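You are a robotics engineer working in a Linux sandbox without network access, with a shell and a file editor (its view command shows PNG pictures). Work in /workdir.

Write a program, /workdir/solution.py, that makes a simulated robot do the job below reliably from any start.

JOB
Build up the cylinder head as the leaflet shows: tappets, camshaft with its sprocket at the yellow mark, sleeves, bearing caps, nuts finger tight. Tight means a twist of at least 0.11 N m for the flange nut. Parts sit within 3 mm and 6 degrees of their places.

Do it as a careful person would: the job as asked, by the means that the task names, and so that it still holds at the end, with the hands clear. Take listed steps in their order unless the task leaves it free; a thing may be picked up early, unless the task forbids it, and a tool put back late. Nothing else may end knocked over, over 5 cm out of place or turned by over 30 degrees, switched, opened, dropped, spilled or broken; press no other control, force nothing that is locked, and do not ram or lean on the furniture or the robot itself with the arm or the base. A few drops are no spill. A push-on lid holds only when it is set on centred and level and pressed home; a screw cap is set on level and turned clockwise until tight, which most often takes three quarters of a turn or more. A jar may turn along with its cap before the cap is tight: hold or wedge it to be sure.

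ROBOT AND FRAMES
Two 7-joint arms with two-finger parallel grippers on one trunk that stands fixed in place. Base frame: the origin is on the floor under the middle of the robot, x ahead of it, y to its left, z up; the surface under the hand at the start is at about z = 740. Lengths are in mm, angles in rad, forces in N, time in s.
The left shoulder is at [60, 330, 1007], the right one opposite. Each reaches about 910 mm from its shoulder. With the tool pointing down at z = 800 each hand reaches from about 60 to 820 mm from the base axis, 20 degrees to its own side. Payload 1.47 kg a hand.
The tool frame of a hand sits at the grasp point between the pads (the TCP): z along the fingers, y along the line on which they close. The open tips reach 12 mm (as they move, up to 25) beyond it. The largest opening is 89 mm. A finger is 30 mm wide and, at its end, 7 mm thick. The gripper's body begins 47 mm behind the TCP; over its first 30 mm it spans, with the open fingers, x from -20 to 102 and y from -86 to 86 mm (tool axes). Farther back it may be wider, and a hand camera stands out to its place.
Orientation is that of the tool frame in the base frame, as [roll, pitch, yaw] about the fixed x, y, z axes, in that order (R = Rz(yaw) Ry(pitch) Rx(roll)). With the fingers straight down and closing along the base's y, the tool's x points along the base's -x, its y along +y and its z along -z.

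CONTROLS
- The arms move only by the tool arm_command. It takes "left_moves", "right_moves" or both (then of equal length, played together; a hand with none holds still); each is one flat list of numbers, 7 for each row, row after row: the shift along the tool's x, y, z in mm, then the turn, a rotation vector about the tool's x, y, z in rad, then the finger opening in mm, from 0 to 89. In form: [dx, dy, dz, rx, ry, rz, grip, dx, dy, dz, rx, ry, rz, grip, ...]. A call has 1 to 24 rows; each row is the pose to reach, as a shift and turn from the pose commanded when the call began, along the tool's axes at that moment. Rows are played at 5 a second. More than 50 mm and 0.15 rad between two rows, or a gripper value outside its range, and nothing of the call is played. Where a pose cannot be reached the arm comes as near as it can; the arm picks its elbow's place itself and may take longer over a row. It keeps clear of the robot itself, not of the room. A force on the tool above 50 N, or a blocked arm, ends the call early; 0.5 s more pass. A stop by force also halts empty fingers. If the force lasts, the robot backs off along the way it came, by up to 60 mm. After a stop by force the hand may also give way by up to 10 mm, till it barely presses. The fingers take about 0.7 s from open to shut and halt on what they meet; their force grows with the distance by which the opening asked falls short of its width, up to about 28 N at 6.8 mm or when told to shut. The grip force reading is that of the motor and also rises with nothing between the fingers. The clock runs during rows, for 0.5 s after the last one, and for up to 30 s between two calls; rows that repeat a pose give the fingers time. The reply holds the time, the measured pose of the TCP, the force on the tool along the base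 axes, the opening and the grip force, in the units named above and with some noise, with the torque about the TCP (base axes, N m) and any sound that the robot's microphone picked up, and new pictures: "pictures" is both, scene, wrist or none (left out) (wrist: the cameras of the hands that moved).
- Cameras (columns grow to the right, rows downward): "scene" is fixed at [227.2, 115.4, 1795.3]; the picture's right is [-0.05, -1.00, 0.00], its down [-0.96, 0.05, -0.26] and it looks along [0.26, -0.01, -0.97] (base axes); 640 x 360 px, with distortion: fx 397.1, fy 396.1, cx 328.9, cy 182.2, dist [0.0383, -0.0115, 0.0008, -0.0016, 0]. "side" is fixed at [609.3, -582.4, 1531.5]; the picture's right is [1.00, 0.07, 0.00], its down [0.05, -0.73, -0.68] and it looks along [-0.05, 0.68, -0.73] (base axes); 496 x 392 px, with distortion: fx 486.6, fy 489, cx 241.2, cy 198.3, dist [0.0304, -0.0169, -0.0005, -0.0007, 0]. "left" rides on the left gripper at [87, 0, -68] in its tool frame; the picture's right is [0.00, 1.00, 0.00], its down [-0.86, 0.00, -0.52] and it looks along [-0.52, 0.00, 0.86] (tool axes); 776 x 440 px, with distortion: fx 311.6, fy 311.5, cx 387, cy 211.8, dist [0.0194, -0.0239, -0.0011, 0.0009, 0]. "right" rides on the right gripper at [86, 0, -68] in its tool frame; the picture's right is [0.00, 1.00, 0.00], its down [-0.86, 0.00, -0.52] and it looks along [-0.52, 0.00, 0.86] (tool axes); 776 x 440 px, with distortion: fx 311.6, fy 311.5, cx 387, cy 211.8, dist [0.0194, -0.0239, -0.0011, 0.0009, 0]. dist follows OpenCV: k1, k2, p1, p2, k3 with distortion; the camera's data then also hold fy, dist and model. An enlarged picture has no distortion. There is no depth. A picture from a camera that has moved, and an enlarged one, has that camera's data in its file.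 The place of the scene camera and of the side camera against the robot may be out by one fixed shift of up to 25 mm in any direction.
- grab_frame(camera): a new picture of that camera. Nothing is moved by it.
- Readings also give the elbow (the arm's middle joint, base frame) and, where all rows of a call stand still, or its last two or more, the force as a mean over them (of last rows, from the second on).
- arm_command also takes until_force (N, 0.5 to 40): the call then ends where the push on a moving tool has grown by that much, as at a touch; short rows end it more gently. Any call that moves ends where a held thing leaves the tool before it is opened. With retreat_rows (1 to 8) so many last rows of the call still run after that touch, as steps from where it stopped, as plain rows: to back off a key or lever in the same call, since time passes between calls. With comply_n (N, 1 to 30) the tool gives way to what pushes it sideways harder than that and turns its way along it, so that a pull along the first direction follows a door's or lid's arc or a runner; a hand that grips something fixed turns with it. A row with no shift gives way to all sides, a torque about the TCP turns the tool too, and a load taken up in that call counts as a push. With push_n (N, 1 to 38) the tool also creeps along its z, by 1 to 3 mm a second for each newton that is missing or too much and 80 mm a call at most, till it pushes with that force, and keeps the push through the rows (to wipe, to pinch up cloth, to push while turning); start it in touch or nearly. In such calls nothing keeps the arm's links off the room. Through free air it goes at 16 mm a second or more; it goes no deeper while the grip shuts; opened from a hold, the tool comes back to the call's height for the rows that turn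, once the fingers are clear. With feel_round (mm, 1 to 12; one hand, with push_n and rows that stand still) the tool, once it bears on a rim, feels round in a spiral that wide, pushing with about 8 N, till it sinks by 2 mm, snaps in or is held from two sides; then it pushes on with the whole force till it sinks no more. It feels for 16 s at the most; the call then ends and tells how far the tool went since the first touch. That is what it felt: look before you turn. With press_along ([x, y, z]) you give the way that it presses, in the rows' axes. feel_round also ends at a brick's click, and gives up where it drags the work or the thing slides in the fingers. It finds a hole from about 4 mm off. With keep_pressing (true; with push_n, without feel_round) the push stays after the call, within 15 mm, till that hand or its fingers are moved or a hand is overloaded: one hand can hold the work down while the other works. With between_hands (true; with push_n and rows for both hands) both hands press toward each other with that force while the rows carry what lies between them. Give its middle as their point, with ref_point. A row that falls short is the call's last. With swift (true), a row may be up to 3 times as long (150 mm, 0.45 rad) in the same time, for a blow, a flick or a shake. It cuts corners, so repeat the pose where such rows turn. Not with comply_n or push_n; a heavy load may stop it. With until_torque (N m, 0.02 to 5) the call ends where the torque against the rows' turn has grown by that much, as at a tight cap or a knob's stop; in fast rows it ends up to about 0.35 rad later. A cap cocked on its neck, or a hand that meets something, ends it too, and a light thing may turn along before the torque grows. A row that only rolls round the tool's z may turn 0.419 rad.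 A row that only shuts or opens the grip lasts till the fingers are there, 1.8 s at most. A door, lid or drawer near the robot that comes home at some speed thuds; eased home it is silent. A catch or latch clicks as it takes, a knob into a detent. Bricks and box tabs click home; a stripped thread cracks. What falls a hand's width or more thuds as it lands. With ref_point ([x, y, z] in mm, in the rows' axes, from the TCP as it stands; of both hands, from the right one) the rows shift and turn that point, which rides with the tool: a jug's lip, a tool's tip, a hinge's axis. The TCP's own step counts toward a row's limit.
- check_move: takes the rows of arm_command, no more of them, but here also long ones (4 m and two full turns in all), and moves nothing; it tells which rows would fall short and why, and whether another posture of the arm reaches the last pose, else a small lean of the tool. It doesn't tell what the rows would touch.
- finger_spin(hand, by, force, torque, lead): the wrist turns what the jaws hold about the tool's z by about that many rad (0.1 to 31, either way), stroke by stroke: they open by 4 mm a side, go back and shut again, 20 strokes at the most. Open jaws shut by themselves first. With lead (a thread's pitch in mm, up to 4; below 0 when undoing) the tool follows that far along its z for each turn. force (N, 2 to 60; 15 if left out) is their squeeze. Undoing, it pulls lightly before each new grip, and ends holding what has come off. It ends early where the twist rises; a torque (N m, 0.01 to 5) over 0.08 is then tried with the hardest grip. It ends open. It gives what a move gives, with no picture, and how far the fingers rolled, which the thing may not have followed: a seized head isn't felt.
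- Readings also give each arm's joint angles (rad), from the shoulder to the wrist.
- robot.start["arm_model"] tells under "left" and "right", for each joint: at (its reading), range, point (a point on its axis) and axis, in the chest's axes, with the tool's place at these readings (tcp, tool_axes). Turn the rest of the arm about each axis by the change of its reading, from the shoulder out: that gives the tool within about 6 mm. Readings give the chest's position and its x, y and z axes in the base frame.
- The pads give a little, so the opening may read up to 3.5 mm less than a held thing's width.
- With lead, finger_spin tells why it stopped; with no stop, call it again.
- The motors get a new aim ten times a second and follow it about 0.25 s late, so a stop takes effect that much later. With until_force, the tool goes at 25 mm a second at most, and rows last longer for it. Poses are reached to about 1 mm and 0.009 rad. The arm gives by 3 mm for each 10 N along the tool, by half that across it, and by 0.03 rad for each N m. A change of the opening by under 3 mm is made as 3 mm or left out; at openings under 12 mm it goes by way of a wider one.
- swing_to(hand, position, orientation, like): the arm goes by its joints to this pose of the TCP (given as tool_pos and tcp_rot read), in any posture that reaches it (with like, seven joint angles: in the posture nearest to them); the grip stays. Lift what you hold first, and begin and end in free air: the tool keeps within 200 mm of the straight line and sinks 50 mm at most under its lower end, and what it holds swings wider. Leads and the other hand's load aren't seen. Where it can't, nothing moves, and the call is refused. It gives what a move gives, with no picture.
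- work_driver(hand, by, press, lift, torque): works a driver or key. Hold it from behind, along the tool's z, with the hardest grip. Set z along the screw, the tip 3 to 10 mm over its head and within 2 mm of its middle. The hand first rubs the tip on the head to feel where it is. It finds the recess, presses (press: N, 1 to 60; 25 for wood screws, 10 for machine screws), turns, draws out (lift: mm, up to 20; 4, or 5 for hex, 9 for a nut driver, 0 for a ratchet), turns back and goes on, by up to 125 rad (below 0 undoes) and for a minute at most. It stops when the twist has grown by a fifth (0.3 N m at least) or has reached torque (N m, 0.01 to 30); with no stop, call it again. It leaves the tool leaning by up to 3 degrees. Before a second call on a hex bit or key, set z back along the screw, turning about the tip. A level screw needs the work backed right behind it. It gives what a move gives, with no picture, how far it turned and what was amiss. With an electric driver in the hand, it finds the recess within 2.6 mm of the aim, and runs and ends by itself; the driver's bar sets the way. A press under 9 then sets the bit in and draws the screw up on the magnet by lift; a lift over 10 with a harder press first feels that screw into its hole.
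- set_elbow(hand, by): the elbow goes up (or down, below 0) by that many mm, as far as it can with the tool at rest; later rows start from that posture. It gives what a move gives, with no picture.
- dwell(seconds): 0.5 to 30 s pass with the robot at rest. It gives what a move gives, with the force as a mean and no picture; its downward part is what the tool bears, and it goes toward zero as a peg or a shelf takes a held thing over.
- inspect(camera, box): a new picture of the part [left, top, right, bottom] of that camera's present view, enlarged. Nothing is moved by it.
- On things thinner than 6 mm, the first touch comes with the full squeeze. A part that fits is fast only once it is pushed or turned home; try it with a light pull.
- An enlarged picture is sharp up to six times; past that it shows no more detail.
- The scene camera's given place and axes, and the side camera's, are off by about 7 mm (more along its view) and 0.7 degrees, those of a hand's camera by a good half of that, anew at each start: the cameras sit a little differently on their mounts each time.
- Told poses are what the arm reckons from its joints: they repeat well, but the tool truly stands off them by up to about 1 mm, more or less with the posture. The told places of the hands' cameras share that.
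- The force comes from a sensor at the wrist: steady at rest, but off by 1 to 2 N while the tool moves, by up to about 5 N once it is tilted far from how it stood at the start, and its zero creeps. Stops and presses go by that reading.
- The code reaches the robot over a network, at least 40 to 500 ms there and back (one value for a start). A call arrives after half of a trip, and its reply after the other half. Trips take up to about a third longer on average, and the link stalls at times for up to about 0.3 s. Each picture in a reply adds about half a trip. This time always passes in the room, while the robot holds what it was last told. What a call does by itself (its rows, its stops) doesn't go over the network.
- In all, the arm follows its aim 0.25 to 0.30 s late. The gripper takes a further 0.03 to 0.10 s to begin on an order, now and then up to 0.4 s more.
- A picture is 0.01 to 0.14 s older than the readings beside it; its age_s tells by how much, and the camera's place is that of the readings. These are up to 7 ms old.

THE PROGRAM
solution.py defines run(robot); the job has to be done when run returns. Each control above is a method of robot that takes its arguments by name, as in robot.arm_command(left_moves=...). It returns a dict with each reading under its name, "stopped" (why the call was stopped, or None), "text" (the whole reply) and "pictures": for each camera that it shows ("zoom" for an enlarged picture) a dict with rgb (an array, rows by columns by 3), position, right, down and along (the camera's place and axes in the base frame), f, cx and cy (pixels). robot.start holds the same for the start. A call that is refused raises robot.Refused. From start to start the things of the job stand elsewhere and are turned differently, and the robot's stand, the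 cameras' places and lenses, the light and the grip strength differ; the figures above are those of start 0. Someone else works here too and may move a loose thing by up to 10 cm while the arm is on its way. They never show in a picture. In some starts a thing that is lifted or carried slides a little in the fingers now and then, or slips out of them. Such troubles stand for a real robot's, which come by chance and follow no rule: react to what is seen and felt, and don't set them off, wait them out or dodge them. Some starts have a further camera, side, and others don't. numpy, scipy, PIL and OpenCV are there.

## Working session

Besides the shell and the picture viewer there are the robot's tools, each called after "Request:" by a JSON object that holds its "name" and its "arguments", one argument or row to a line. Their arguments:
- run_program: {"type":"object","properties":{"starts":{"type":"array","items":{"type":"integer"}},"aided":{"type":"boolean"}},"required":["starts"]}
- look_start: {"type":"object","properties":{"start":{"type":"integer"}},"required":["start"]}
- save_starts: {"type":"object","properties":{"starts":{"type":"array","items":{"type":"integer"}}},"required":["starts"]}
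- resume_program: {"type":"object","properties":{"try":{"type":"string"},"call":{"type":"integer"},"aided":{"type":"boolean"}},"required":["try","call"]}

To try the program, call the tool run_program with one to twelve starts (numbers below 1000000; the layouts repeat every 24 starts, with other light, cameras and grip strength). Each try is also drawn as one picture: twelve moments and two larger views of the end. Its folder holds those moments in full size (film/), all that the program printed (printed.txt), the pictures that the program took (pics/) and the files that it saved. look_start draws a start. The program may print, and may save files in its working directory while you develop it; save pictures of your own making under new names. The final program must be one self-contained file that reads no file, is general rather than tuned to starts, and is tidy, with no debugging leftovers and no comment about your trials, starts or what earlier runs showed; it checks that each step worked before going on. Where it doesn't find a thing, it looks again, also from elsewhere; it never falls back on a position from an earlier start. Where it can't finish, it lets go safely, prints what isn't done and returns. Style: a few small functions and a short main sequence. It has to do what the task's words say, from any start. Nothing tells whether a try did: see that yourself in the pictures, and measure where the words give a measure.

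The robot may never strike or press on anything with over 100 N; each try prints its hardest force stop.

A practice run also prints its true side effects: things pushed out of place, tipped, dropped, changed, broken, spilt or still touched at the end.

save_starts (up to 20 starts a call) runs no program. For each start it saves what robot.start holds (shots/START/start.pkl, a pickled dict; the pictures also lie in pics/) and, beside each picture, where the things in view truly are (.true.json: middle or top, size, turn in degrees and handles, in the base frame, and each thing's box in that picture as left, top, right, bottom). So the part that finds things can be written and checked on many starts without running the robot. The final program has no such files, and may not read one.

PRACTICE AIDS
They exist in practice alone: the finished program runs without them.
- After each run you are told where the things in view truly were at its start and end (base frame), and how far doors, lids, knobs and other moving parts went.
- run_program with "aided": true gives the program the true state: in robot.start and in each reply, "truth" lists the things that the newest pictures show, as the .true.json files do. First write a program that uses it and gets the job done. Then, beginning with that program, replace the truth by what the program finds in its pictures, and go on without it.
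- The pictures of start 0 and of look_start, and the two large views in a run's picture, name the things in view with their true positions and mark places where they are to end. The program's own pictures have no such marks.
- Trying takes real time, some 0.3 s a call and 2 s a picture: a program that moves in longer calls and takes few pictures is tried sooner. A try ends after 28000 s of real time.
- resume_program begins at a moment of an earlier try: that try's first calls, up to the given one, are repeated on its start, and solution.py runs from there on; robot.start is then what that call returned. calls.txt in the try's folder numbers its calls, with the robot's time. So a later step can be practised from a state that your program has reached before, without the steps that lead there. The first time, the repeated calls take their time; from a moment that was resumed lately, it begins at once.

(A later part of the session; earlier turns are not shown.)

View /workdir/w/a.png

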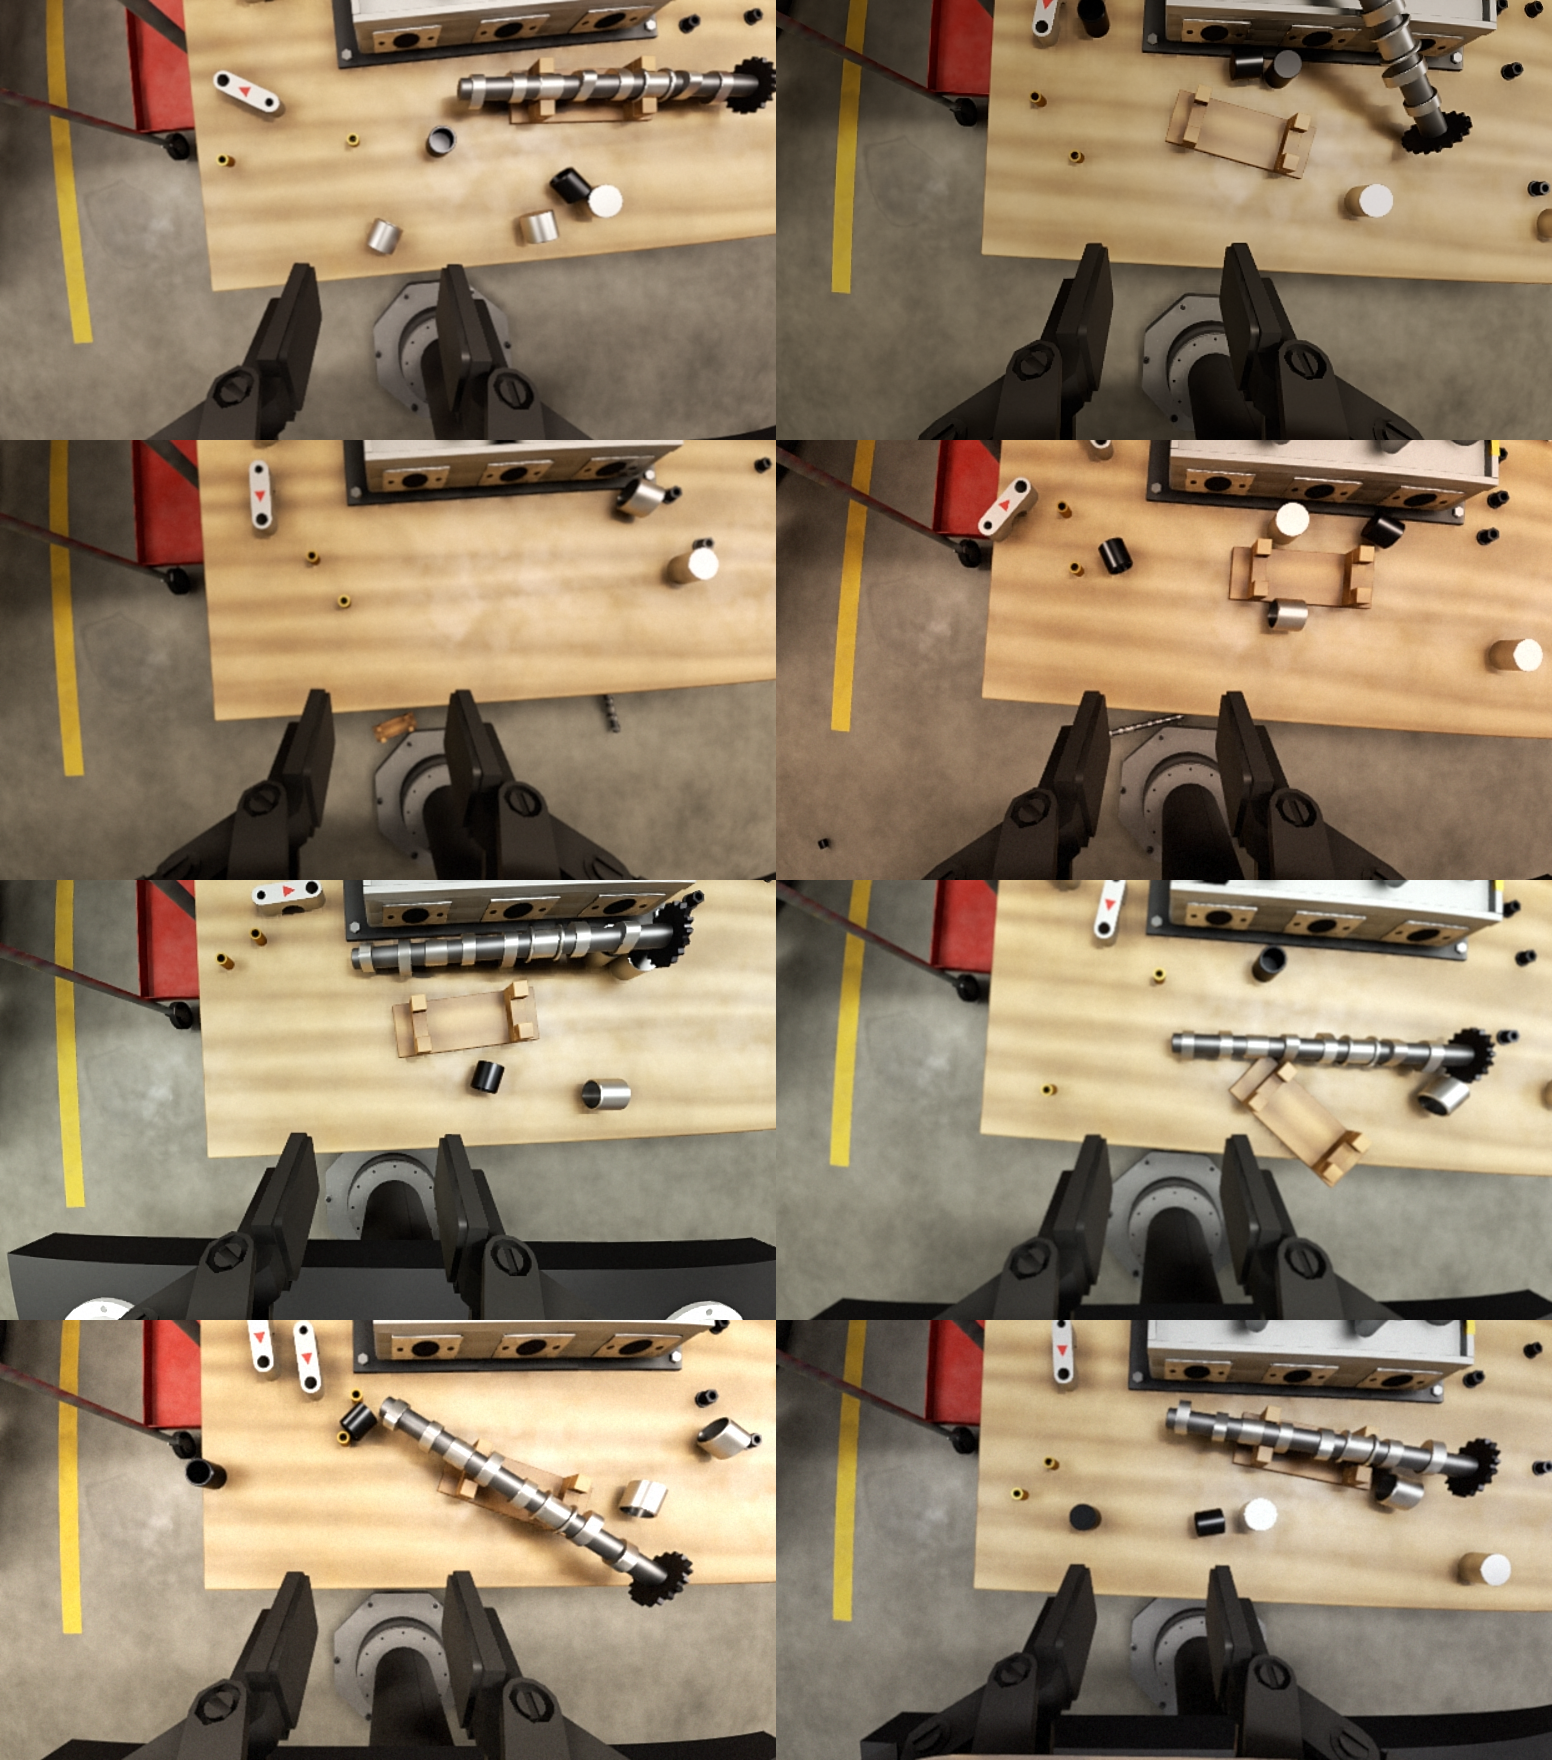

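```bash
cd /workdir && ls src bak runs | head -100 && cat build.sh && grep -n DEBUG src/*.py && wc -l src/*
```

```text
bak:
src_028
src_030
src_033
src_037
src_042
src_044

runs:
003_start0
004_start0
005_start14
006_start14
007_start20
007_start22
008_start0
008_start1
008_start10
008_start2
008_start3
008_start4
008_start5
008_start6
008_start7
008_start8
008_start9
009_start1
009_start12
009_start17
009_start5
010_start0
011_start0
012_start0
013_start0
014_start0
015_start0
016_start0
017_start0
018_start0
019_start0
020_start0
021_start0
022_start0
023_start0
024_start1
024_start10
024_start14
024_start2
024_start3
024_start4
024_start5
024_start7
025_start11
025_start18
025_start6
025_start8
026_start0
027_start14
028_start12
028_start20
028_start21
028_start22
029_start13
029_start15
029_start16
029_start17
029_start19
029_start23
029_start3
029_start9
030_start12
030_start16
030_start21
030_start22
031_start0
031_start13
031_start14
031_start20
032_start1
032_start3
032_start4
032_start6
033_start33
033_start37
033_start39
033_start40
033_start41
033_start43
033_start44
033_start47
034_start44
035_start37
036_start37
037_start24
037_start25
037_start26
037_start27
037_start28
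037_start29
037_start30
#!/bin/sh
# ./build.sh [debug files...]
cd /workdir && cat src/[a-z]_*.py "$@" > solution.py && python3 -m py_compile solution.py && wc -l solution.py
src/d_parts.py:255:            DEBUG("    ident", shape.name, shape.middle(pose).round(), pose[:3, 2].round(1), "%.2f" % score) if score > 0.45 else 0
src/f_work.py:94:    DEBUG("home", (hand.pose - plan.home)[:3, 3], "tool axes", to_twist(inv(plan.home) @ hand.pose)[:3])
src/f_work.py:189:    DEBUG("PRESSED", felt.round(1), hand.side, np.degrees(angles_of(tool)).round())
src/f_work.py:224:        DEBUG("turn", "a %.1f" % np.degrees(self.angle), (self.hand.pose @ inv(self.grasp))[:3, 3], self.nut[:3, 3], "tw %.2f" % self.twist(), self.hand.reading("wrist_force"), self.hand.gap, self.hand.reading("finger_force"), stopped)
src/f_work.py:250:    DEBUG("pull", hand.reading("wrist_force")[2], (hand.pose - resting)[:3, 3])
src/f_work.py:268:            DEBUG("TIGHT?", len(free), np.array(twists), "free", twist, gap, hand.gap)
  317 src/a_geometry.py
  132 src/b_vision.py
  222 src/c_hand.py
  272 src/d_parts.py
   16 src/dbg_gather.py
   22 src/dbg_survey.py
  313 src/e_plan.py
  338 src/f_work.py
   36 src/g_main.py
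  125 src/zdebug.txt
 1793 total
```

```bash
cd /workdir && cat src/a_geometry.py src/b_vision.py
```

```text
"""Build up the cylinder head: tappets, camshaft, sleeves, bearing caps, nuts.

Poses are 4x4 matrices in the base frame, lengths mm, angles rad. The head's own
frame has x towards the yellow mark, y towards the leaflet and z up from the bench.
"""
import itertools
from contextlib import suppress
from copy import copy
from dataclasses import dataclass, field, replace
from functools import lru_cache

import cv2
import numpy as np
from numpy.linalg import inv, norm
from scipy.ndimage import find_objects, label, map_coordinates, maximum_filter
from scipy.optimize import differential_evolution, least_squares
from scipy.spatial.transform import Rotation

BENCH = 740.0
QUARTER = np.pi / 2
ALL_ROUND = np.radians(np.arange(0, 360, 10))


class Trouble(Exception):
    """A step did not work."""


# ---------------------------------------------------------------- geometry

def frame(x=0.0, y=0.0, z=0.0, yaw=0.0, pitch=0.0, roll=0.0):
    (sr, sp, sy), (cr, cp, cy) = np.sin([roll, pitch, yaw]), np.cos([roll, pitch, yaw])
    return np.array([[cy * cp, cy * sp * sr - sy * cr, cy * sp * cr + sy * sr, x],
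                     [sy * cp, sy * sp * sr + cy * cr, sy * sp * cr - cy * sr, y],
                     [-sp, cp * sr, cp * cr, z], [0, 0, 0, 1]])


def from_twist(twist):
    """The pose for a shift and a rotation vector."""
    pose = frame(*twist[:3])
    pose[:3, :3] = Rotation.from_rotvec(twist[3:]).as_matrix()
    return pose


def to_twist(pose):
    return np.r_[pose[:3, 3], Rotation.from_matrix(pose[:3, :3]).as_rotvec()]


def apply(pose, points):
    return np.asarray(points, float) @ pose[:3, :3].T + pose[:3, 3]


def raised(pose, by):
    return frame(z=by) @ pose


def spun(pose, turn, about=None):
    """The pose turned about the upright through a point, or through its own origin."""
    pivot = frame(*(pose[:3, 3] if about is None else about))
    return pivot @ frame(yaw=turn) @ inv(pivot) @ pose


def heading(pose):
    return np.arctan2(pose[1, 0], pose[0, 0])


def apart(a, b):
    return norm(a[:3, 3] - b[:3, 3])


def unit(vectors):
    return vectors / (norm(vectors, axis=-1, keepdims=True) + 1e-9)


def outline(corners, spacing):
    """Points along a closed polygon, each followed by the direction of its side."""
    rows = []
    for a, b in zip(corners, np.roll(corners, -1, axis=0)):
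        count = int(np.ceil(norm(b - a) / spacing - 1e-6))
        rows += [np.r_[a + (b - a) * (k + 0.5) / count, unit(b - a)] for k in range(count)]
    return np.array(rows)


def ring(radius, z, x=0.0, y=0.0, sides=32, spacing=9.0):
    angles = np.arange(sides) * 2 * np.pi / sides
    return outline(np.c_[x + radius * np.cos(angles), y + radius * np.sin(angles), np.full(sides, z)], spacing)


@dataclass
class Solid:
    """A box about the origin of `pose` whose four edges along z are rounded."""
    pose: np.ndarray
    half: tuple
    radius: float = 0.0

    def moved(self, pose):
        return Solid(pose @ self.pose, self.half, self.radius)

    def rim(self, z, spacing):
        corners = []
        for k, signs in enumerate([(1, 1), (-1, 1), (-1, -1), (1, -1)]):
            centre = (np.array(self.half[:2]) - self.radius) * signs
            for angle in np.linspace(k, k + 1, 9) * QUARTER:
                corners.append([*(centre + self.radius * np.array([np.cos(angle), np.sin(angle)])), z])
        rows = outline(np.array(corners), spacing)
        return np.c_[apply(self.pose, rows[:, :3]), rows[:, 3:] @ self.pose[:3, :3].T]

    def flanks(self, eye, spacing):
        """The two lines that bound a cylinder as seen from `eye`."""
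        x, y, _ = apply(inv(self.pose), eye)
        spread = np.arccos(min(1.0, self.radius / (np.hypot(x, y) + 1e-9)))
        heights = np.arange(spacing / 2 - self.half[2], self.half[2], spacing)
        points = [[self.radius * np.cos(a), self.radius * np.sin(a), z]
                  for a in np.arctan2(y, x) + np.array([-spread, spread]) for z in heights]
        return np.c_[apply(self.pose, points), np.tile(self.pose[:3, 2], (len(points), 1))]

    def skin(self, spacing):
        axes = [np.linspace(-h, h, 1 + int(np.ceil(2 * h / spacing))) for h in self.half]
        points = np.array(list(itertools.product(*axes)))
        return apply(self.pose, points[(np.abs(points) >= np.array(self.half) - 1e-6).any(1)])


def block(x0, x1, y0, y1, z0, z1, radius=0.0):
    half = abs(x1 - x0) / 2, abs(y1 - y0) / 2, abs(z1 - z0) / 2
    return Solid(frame((x0 + x1) / 2, (y0 + y1) / 2, (z0 + z1) / 2), half, radius)


def post(radius, z0, z1, x=0.0, y=0.0):
    return Solid(frame(x, y, (z0 + z1) / 2), (radius, radius, (z1 - z0) / 2), radius)


def rod(radius, x0, x1, y=0.0, z=0.0):
    return Solid(frame((x0 + x1) / 2, y, z, pitch=QUARTER), (radius, radius, (x1 - x0) / 2), radius)


def distance_to(solids):
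    """A function that gives each point's distance from the nearest solid, negative inside."""
    poses = np.array([inv(s.pose) for s in solids])
    halves = np.array([s.half for s in solids])[:, :, None]
    radii = np.array([s.radius for s in solids])[:, None]

    def distance(points):
        x, y, z = (np.abs(poses[:, :3, :3] @ points.T + poses[:, :3, 3:]) - halves).transpose(1, 0, 2)
        return corner(corner(x + radii, y + radii) - radii, z).min(0)

    def corner(a, b):
        return np.sqrt(np.maximum(a, 0) ** 2 + np.maximum(b, 0) ** 2) + np.minimum(np.maximum(a, b), 0)

    return distance


def within(reach, point, solids):
    """The solids that come this near to the point, and the bench."""
    return [solid for solid in solids if distance_to([solid])(point[None])[0] < reach] + [post(3000, 0, BENCH)]


@dataclass(eq=False)
class Shape:
    """What a part looks like: its body, its sharp edges, the height of its main face and the turns that change its look."""
    name: str
    solids: list
    edges: np.ndarray
    face: float
    cylinders: list = field(default_factory=list)
    turns: tuple = (0.0,)

    def middle(self, pose):
        return apply(pose, [0, 0, self.face / 2])

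    def laid(self, pose, place):
        """The pose, shifted so that the part rests on the place."""
        return frame(*place - np.r_[self.middle(pose)[:2], apply(pose, self.edges[:, :3])[:, 2].min()]) @ pose

    def placed(self, pose):
        return [solid.moved(pose) for solid in self.solids]

    def visible(self, pose, eye, blockers=()):
        """The edge points that can be seen and told apart from `eye`, and the edges' directions there."""
        local_eye = apply(inv(pose), eye)
        rows = np.vstack([self.edges] + [c.flanks(local_eye, 1.5) for c in self.cylinders])
        points, directions = apply(pose, rows[:, :3]), rows[:, 3:] @ pose[:3, :3].T
        distance = distance_to(self.placed(pose) + list(blockers))
        rays, length = unit(eye - points), norm(eye - points, axis=1) - 30
        travelled, clear = np.full(len(points), 1.0), np.ones(len(points), bool)
        for step in range(16):
            going = clear & (travelled < length)
            room = distance(points[going] + rays[going] * travelled[going, None])
            clear[going] = room > -0.25
            travelled[going] += np.maximum(room, 1.0 + step / 2)
        _, distinct = np.unique(np.round(rays[clear] * length.mean()), axis=0, return_index=True)
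        return points[clear][distinct], directions[clear][distinct]


# ---------------------------------------------------------------- the parts

BORES = {-119: 14.0, -81: 16.5, -19: 16.5, 19: 14.0, 81: 14.0, 119: 16.5}   # x: tappet radius
TOWERS = (-50, 50)
STUD_Y = 26
BORE_RIM, TOWER_TOP, STUD_TOP = 76.0, 109.7, 139.0


def head_shape():
    solids = [block(-171, 171, -69.5, 69.5, 0, 6), block(-148, 148, -57.5, 57.5, 6, 58), block(-132, 132, -60, 60, 14, 50)]
    edges = [block(-148, 148, -57.5, 57.5, 58, 66).rim(4, 3.0)]
    for side in (-1, 1):
        solids += [block(-148, 148, 51.5 * side, 57.5 * side, 50, 66), block(142 * side, 148 * side, -57.5, 57.5, 50, 66)]
    for x, radius in BORES.items():
        solids.append(post(radius + 3.5, 50, BORE_RIM, x))
        edges += [ring(radius + 3.5, BORE_RIM, x), ring(radius + 1.25, BORE_RIM, x)]
    for x in TOWERS:
        tower = block(x - 9.75, x + 9.75, -35.75, 35.75, 50, TOWER_TOP, 9.75)
        top = tower.rim(tower.half[2], 2.0)
        solids.append(tower)
        edges += [top[np.abs(top[:, 1]) > 14], ring(6.65, TOWER_TOP, x, -STUD_Y)]
        for y in (-STUD_Y, STUD_Y):
            solids += [post(4, TOWER_TOP, STUD_TOP - 2, x, y), post(3, STUD_TOP - 2, STUD_TOP, x, y)]
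            edges.append(ring(3, STUD_TOP, x, y))
    return Shape("head", solids, np.vstack(edges), BORE_RIM)


def tappet_shape(name, radius):
    """Closed at the top and hollow from below."""
    body = post(radius, 0, 28)
    edges = [ring(radius - 0.2, 27.6, sides=64), ring(radius, 1), ring(radius - 0.9, 0), ring(radius - 2, 0, sides=64)]
    return Shape(name, [body], np.vstack(edges), 28, [body])


def sleeve_shape():
    body = post(6, 0, 16)
    return Shape("sleeve", [body], np.vstack([ring(r, z) for r in (4.3, 6) for z in (0, 16)]), 16, [body])


def cap_shape():
    """The arrow and the wide hole are at -y, as on the head."""
    body = block(-9.85, 9.85, -35.85, 35.85, 0, 20, 9.85)
    arrow = outline(np.array([[0, -8.5, 20.3], [6, 3.5, 20.3], [-6, 3.5, 20.3]]), 1.5)
    foot = body.rim(-10, 4.0)
    edges = [body.rim(10, 2.0), foot[np.abs(foot[:, 1]) > 14], arrow]
    edges += [ring(radius, z, y=y) for radius, y in ((6.7, -STUD_Y), (4.75, STUD_Y)) for z in (0, 20)]
    notches = rod(12, -9.85, 9.85, z=-0.6)
    edges += [rim[rim[:, 2] > 0] for rim in (notches.rim(-9.85, 2.0), notches.rim(9.85, 2.0))]
    ends = [post(9.85, 0, 20, y=y) for y in (-STUD_Y, STUD_Y)]
    return Shape("bearing cap", [body], np.vstack(edges), 20, ends, np.radians(np.arange(0, 360, 6)))


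def nut_shape():
    """Two flats face along y."""
    edges = [ring(7.5, 11.5, sides=6, spacing=0.8), ring(4.3, 11.5), ring(9, 2), ring(9, 0), ring(4.3, 0)]
    return Shape("nut", [post(9, 0, 2), post(6.9, 2, 11.5)], np.vstack(edges), 11.5, turns=np.radians([0, 15, 30, 45]))


def lobe_outline(x, angle):
    """A base circle and a smaller nose circle, `angle` from +y towards +z, joined by their tangents."""
    normals = np.array([[0, np.cos(a), np.sin(a)] for a in np.arange(40) * np.pi / 20])
    nose = 12 * np.array([0, np.cos(angle), np.sin(angle)])
    return outline(np.where((normals @ nose + 7 > 13)[:, None], nose + 7 * normals, 13 * normals) + [x, 0, 0], 2.5)


def camshaft_shape():
    """The axis is x, with the origin midway between the journals and the sprocket at +x."""
    cylinders = [rod(10.3, -135, 155)] + [rod(12, x - 11, x + 11) for x in TOWERS]
    solids = cylinders + [rod(15.5, 36, 39), rod(15.5, 61, 64), rod(25, 155, 162)]
    edges = [s.rim(end * s.half[2], 9.0) for s in solids for end in (-1, 1)]
    for x, angle in zip(BORES, np.radians([266, 26, 146, 26, 146, 266])):
        solids = solids + [rod(13, x - 6, x + 6), rod(7, x - 6, x + 6, 12 * np.cos(angle), 12 * np.sin(angle))]
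        edges += [lobe_outline(x - 6, angle), lobe_outline(x + 6, angle)]
    return Shape("camshaft", solids, np.vstack(edges), 0, cylinders, np.radians(np.arange(0, 360, 3)))


HEAD, CAMSHAFT, SLEEVE, CAP, NUT = head_shape(), camshaft_shape(), sleeve_shape(), cap_shape(), nut_shape()
SMALL_TAPPET, LARGE_TAPPET = tappet_shape("small tappet", 14.0), tappet_shape("large tappet", 16.5)


@dataclass(eq=False)
class Part:
    shape: Shape
    pose: np.ndarray

    @property
    def solids(self):
        return self.shape.placed(self.pose)

    @property
    def middle(self):
        return self.shape.middle(self.pose)

    @property
    def upright(self):
        return self.pose[2, 2] > 0.9


SEATS = [   # in the head's frame and in the leaflet's order; of the tappets, the cramped ones come first
    *(Part(SMALL_TAPPET if BORES[x] < 15 else LARGE_TAPPET, frame(x, 0, 61)) for x in (19, -19, 81, -81, -119, 119)),
    Part(CAMSHAFT, frame(0, 0, 110)),
    *(Part(SLEEVE, frame(x, -STUD_Y, 105)) for x in TOWERS),
    *(Part(CAP, frame(x, 0, 111)) for x in TOWERS),
    *(Part(NUT, frame(x, y, 131)) for y in (STUD_Y, -STUD_Y) for x in TOWERS),
]


def tip_length(gap):
    """How far the finger tips stand out beyond the TCP; they swing on 55 mm links."""
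    return np.sqrt(55 ** 2 - (gap / 2 - 9) ** 2) - 30


def finger_solids(gap):
    tip, solids = tip_length(gap), []
    for side in (-1, 1):
        for width, thickness, near, far in (15, 7, 0, 45), (8, 13, 11, 30), (14, 20, 27, 60), (8, 31, 38, 60):
            solids.append(block(-width, width, side * gap / 2, side * (gap / 2 + thickness), tip - far, tip - near))
    return solids


def body_solids(gap):
    """The finger links, the gripper's housing with the box on its back, and the camera."""
    links = 52 + 0.45 * gap
    return [block(-8, 8, -links, links, -80, -32), block(-22, 28, -52, 52, -85, -47), block(-37, 38, -52, 52, -200, -85),
            block(-56, -28, -17, 17, -125, -86), block(70, 110, -25, 25, -110, -55)]

# ---------------------------------------------------------------- vision

class View:
    """One picture of a hand camera. `told` is the camera's pose as reported, `pose` as corrected."""

    def __init__(self, picture, correction):
        self.rgb = cv2.GaussianBlur(picture["rgb"].astype(np.float32), (0, 0), 0.8)
        self.told = frame(*picture["position"])
        self.told[:3, :3] = Rotation.from_matrix(np.c_[picture["right"], picture["down"], picture["along"]]).as_matrix()
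        self.pose = self.told @ correction
        self.eye = self.pose[:3, 3]
        self.focal = np.array([picture["f"], picture.get("fy", picture["f"])])
        self.centre = np.array([picture["cx"], picture["cy"]])
        self.size = np.array(self.rgb.shape[1::-1])
        self.lens = np.zeros(5) if picture.get("dist") is None else picture["dist"]
        self.fingers = []

    def project(self, points, pose=None):
        local = apply(inv(self.pose if pose is None else pose), points)
        x, y = np.clip(local[:, :2] / np.maximum(local[:, 2:], 1.0), -1.5, 1.5).T
        k1, k2, p1, p2, k3 = self.lens
        r2 = x * x + y * y
        bulge = 1 + r2 * (k1 + r2 * (k2 + r2 * k3))
        bent = np.c_[x * bulge + 2 * p1 * x * y + p2 * (r2 + 2 * x * x), y * bulge + 2 * p2 * x * y + p1 * (r2 + 2 * y * y)]
        return bent * self.focal + self.centre

    def inside(self, pixels, margin=4):
        return ((pixels > margin) & (pixels < self.size - 1 - margin)).all(-1)

    def pixel_size(self, point):
        return apply(inv(self.pose), point)[2] / self.focal[0]

    def colours(self, pixels):
        return np.stack([map_coordinates(self.rgb[..., c], [pixels[..., 1], pixels[..., 0]], order=1, mode="nearest")
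                         for c in range(3)], -1)

    def from_above(self, centre, half, step):
        """The level square about `centre` as if seen from straight above (columns x, rows y)."""
        ticks = np.arange(-int(half / step), int(half / step) + 1) * step
        x, y = np.meshgrid(ticks, ticks)
        pixels = self.project(centre + np.c_[x.ravel(), y.ravel(), np.zeros(x.size)]).reshape(*x.shape, 2)
        blur = step / self.pixel_size(centre) / 2
        rgb = cv2.GaussianBlur(self.rgb, (0, 0), blur) if blur > 0.7 else self.rgb
        return cv2.remap(rgb, pixels.astype(np.float32), None, cv2.INTER_LINEAR), self.inside(pixels), ticks


def edge_field(rgb):
    """Edge directions as doubled-angle vectors, of length near 1 at a clear edge in brightness and colour."""
    total = 0
    for layer, contrast in (rgb.mean(2), 6.0), (rgb[..., 0] - rgb[..., 2], 6.0):
        dx, dy = (cv2.Sobel(layer, cv2.CV_32F, *order) / 8 for order in ((1, 0), (0, 1)))
        total = total + np.array([dx * dx - dy * dy, 2 * dx * dy]) / (dx * dx + dy * dy + contrast ** 2) / 2
    return total


def search(view, shape, guess, half, turns=(0.0,), step=None, count=1, blockers=()):
    """Slide and turn the shape's edges over the picture, up to `half` from `guess`; the best poses."""
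    centre = np.r_[shape.middle(guess)[:2], apply(guess, [[0, 0, 0], [0, 0, shape.face]])[:, 2].max()]
    radius = norm(shape.edges[:, :3] - [0, 0, shape.face], axis=1).max() * 1.2
    step = max(step or radius / 120, view.pixel_size(centre))
    rgb, valid, ticks = view.from_above(centre, half + radius, step)
    edges = edge_field(rgb) * cv2.erode(valid.astype(np.uint8), None)
    reach = int(radius / step)
    best, best_turn = np.full(valid.shape, -1.0), np.zeros(valid.shape)
    for turn in turns:
        points, directions = shape.visible(spun(guess, turn, centre), view.eye, blockers)
        start, end = (view.eye + (p - view.eye) * (centre[2] - view.eye[2]) / (p[:, 2:] - view.eye[2])
                      for p in (points, points + directions / 10))
        angle = 2 * np.arctan2(*(end - start)[:, 1::-1].T)
        cells = np.clip(np.round((start - centre)[:, :2] / step).astype(int) + reach, 0, 2 * reach)
        score = np.zeros(valid.shape)
        for layer, weights in zip(edges, (-np.cos(angle), -np.sin(angle))):
            kernel = np.zeros((2 * reach + 1,) * 2, np.float32)
            np.add.at(kernel, (cells[:, 1], cells[:, 0]), weights / max(len(points), 1))
            score += cv2.filter2D(layer.astype(np.float32), -1, kernel, borderType=cv2.BORDER_CONSTANT)
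        best_turn[score > best] = turn
        best = np.maximum(best, score)
    best[~valid | (np.maximum(*np.meshgrid(abs(ticks), abs(ticks))) > half)] = -1
    rows, columns = np.nonzero((best == maximum_filter(best, max(3, int(10 / step)))) & (best > 0.1))
    order = np.argsort(-best[rows, columns])[:count]
    return [frame(ticks[c], ticks[r]) @ spun(guess, best_turn[r, c], centre) for r, c in zip(rows[order], columns[order])]


def edge_offsets(view, pixels, normals, span):
    """How far along its normal the clearest near edge lies from each pixel; nan where there is none."""
    steps = np.arange(-span - 1, span + 1.01, 0.5)
    line = pixels[:, None] + normals[:, None] * steps[:, None]
    along = normals[:, None, ::-1] * [1, -1]
    profile = np.mean([view.colours(line + k * along) for k in (-1.5, 0, 1.5)], 0)
    slope = norm(profile[:, 2:] - profile[:, :-2], axis=2)
    before, here, after = slope[:, :-2], slope[:, 1:-1], slope[:, 2:]
    peaks = (here >= before) & (here > after) & (here > np.minimum(4.0, 1.8 + 0.05 * profile[:, 2:-2].mean(2)))
    merit = peaks * here / (here + 12.0) * np.exp(-(steps[2:-2] / span) ** 2)
    pick = np.arange(len(pixels)), merit.argmax(1)
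    exact = (before[pick] - after[pick]) / np.minimum(before[pick] - 2 * here[pick] + after[pick], -1e-6) / 4
    return np.where(peaks[pick], steps[2:-2][pick[1]] + exact, np.nan)


FREE = np.array([5, 5, 5, 0.1, 0.1, 0.1])   # how far a fit may shift (mm) and turn (rad) a shape


def refine(view, shape, guess, slack, span=1.5, blockers=(), axes=None):
    """Fit the shape's edges to the picture, with `slack` along and about `axes` (its own if left out).

    Gives the pose and the share of the edges that were found."""
    axes = guess if axes is None else axes
    twist, pixel = np.zeros(6), view.pixel_size(guess[:3, 3])
    points, directions = shape.visible(guess, view.eye, view.fingers + list(blockers))
    shown = view.inside(view.project(points)) & (norm(np.cross(directions, unit(points - view.eye)), axis=1) > 0.3)
    points, directions = points[shown], directions[shown]
    if len(points) < 20:
        return guess, 0.0
    along = unit(view.project(points + directions / 10) - view.project(points))
    normals, local = along[:, ::-1] * [-1, 1], apply(inv(axes), points)

    def pixels_at(twist):
        return view.project(apply(axes @ from_twist(twist * slack), local))

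    for width in np.geomspace(max(span / pixel, 2.5), 2.0, 5):
        pixels = pixels_at(twist)
        offsets = edge_offsets(view, pixels, normals, width)
        found = np.isfinite(offsets)
        jacobian = np.stack([((pixels_at(twist + d) - pixels) * normals).sum(1) / 0.01 for d in np.eye(6) * 0.01], 1)[found]
        change = np.zeros(6)
        for _ in range(5):
            weights = 0.2 / (1 + ((offsets[found] - jacobian @ change) / (width / 3)) ** 2)
            change = np.linalg.solve(jacobian.T * weights @ jacobian + np.eye(6), jacobian.T * weights @ offsets[found] - twist)
        twist += change
    offsets = edge_offsets(view, pixels_at(twist), normals, 3.0 + 0.3 / pixel)
    return axes @ from_twist(twist * slack) @ inv(axes) @ guess, float(np.mean(np.abs(offsets) < 0.7 + 0.15 / pixel))
```

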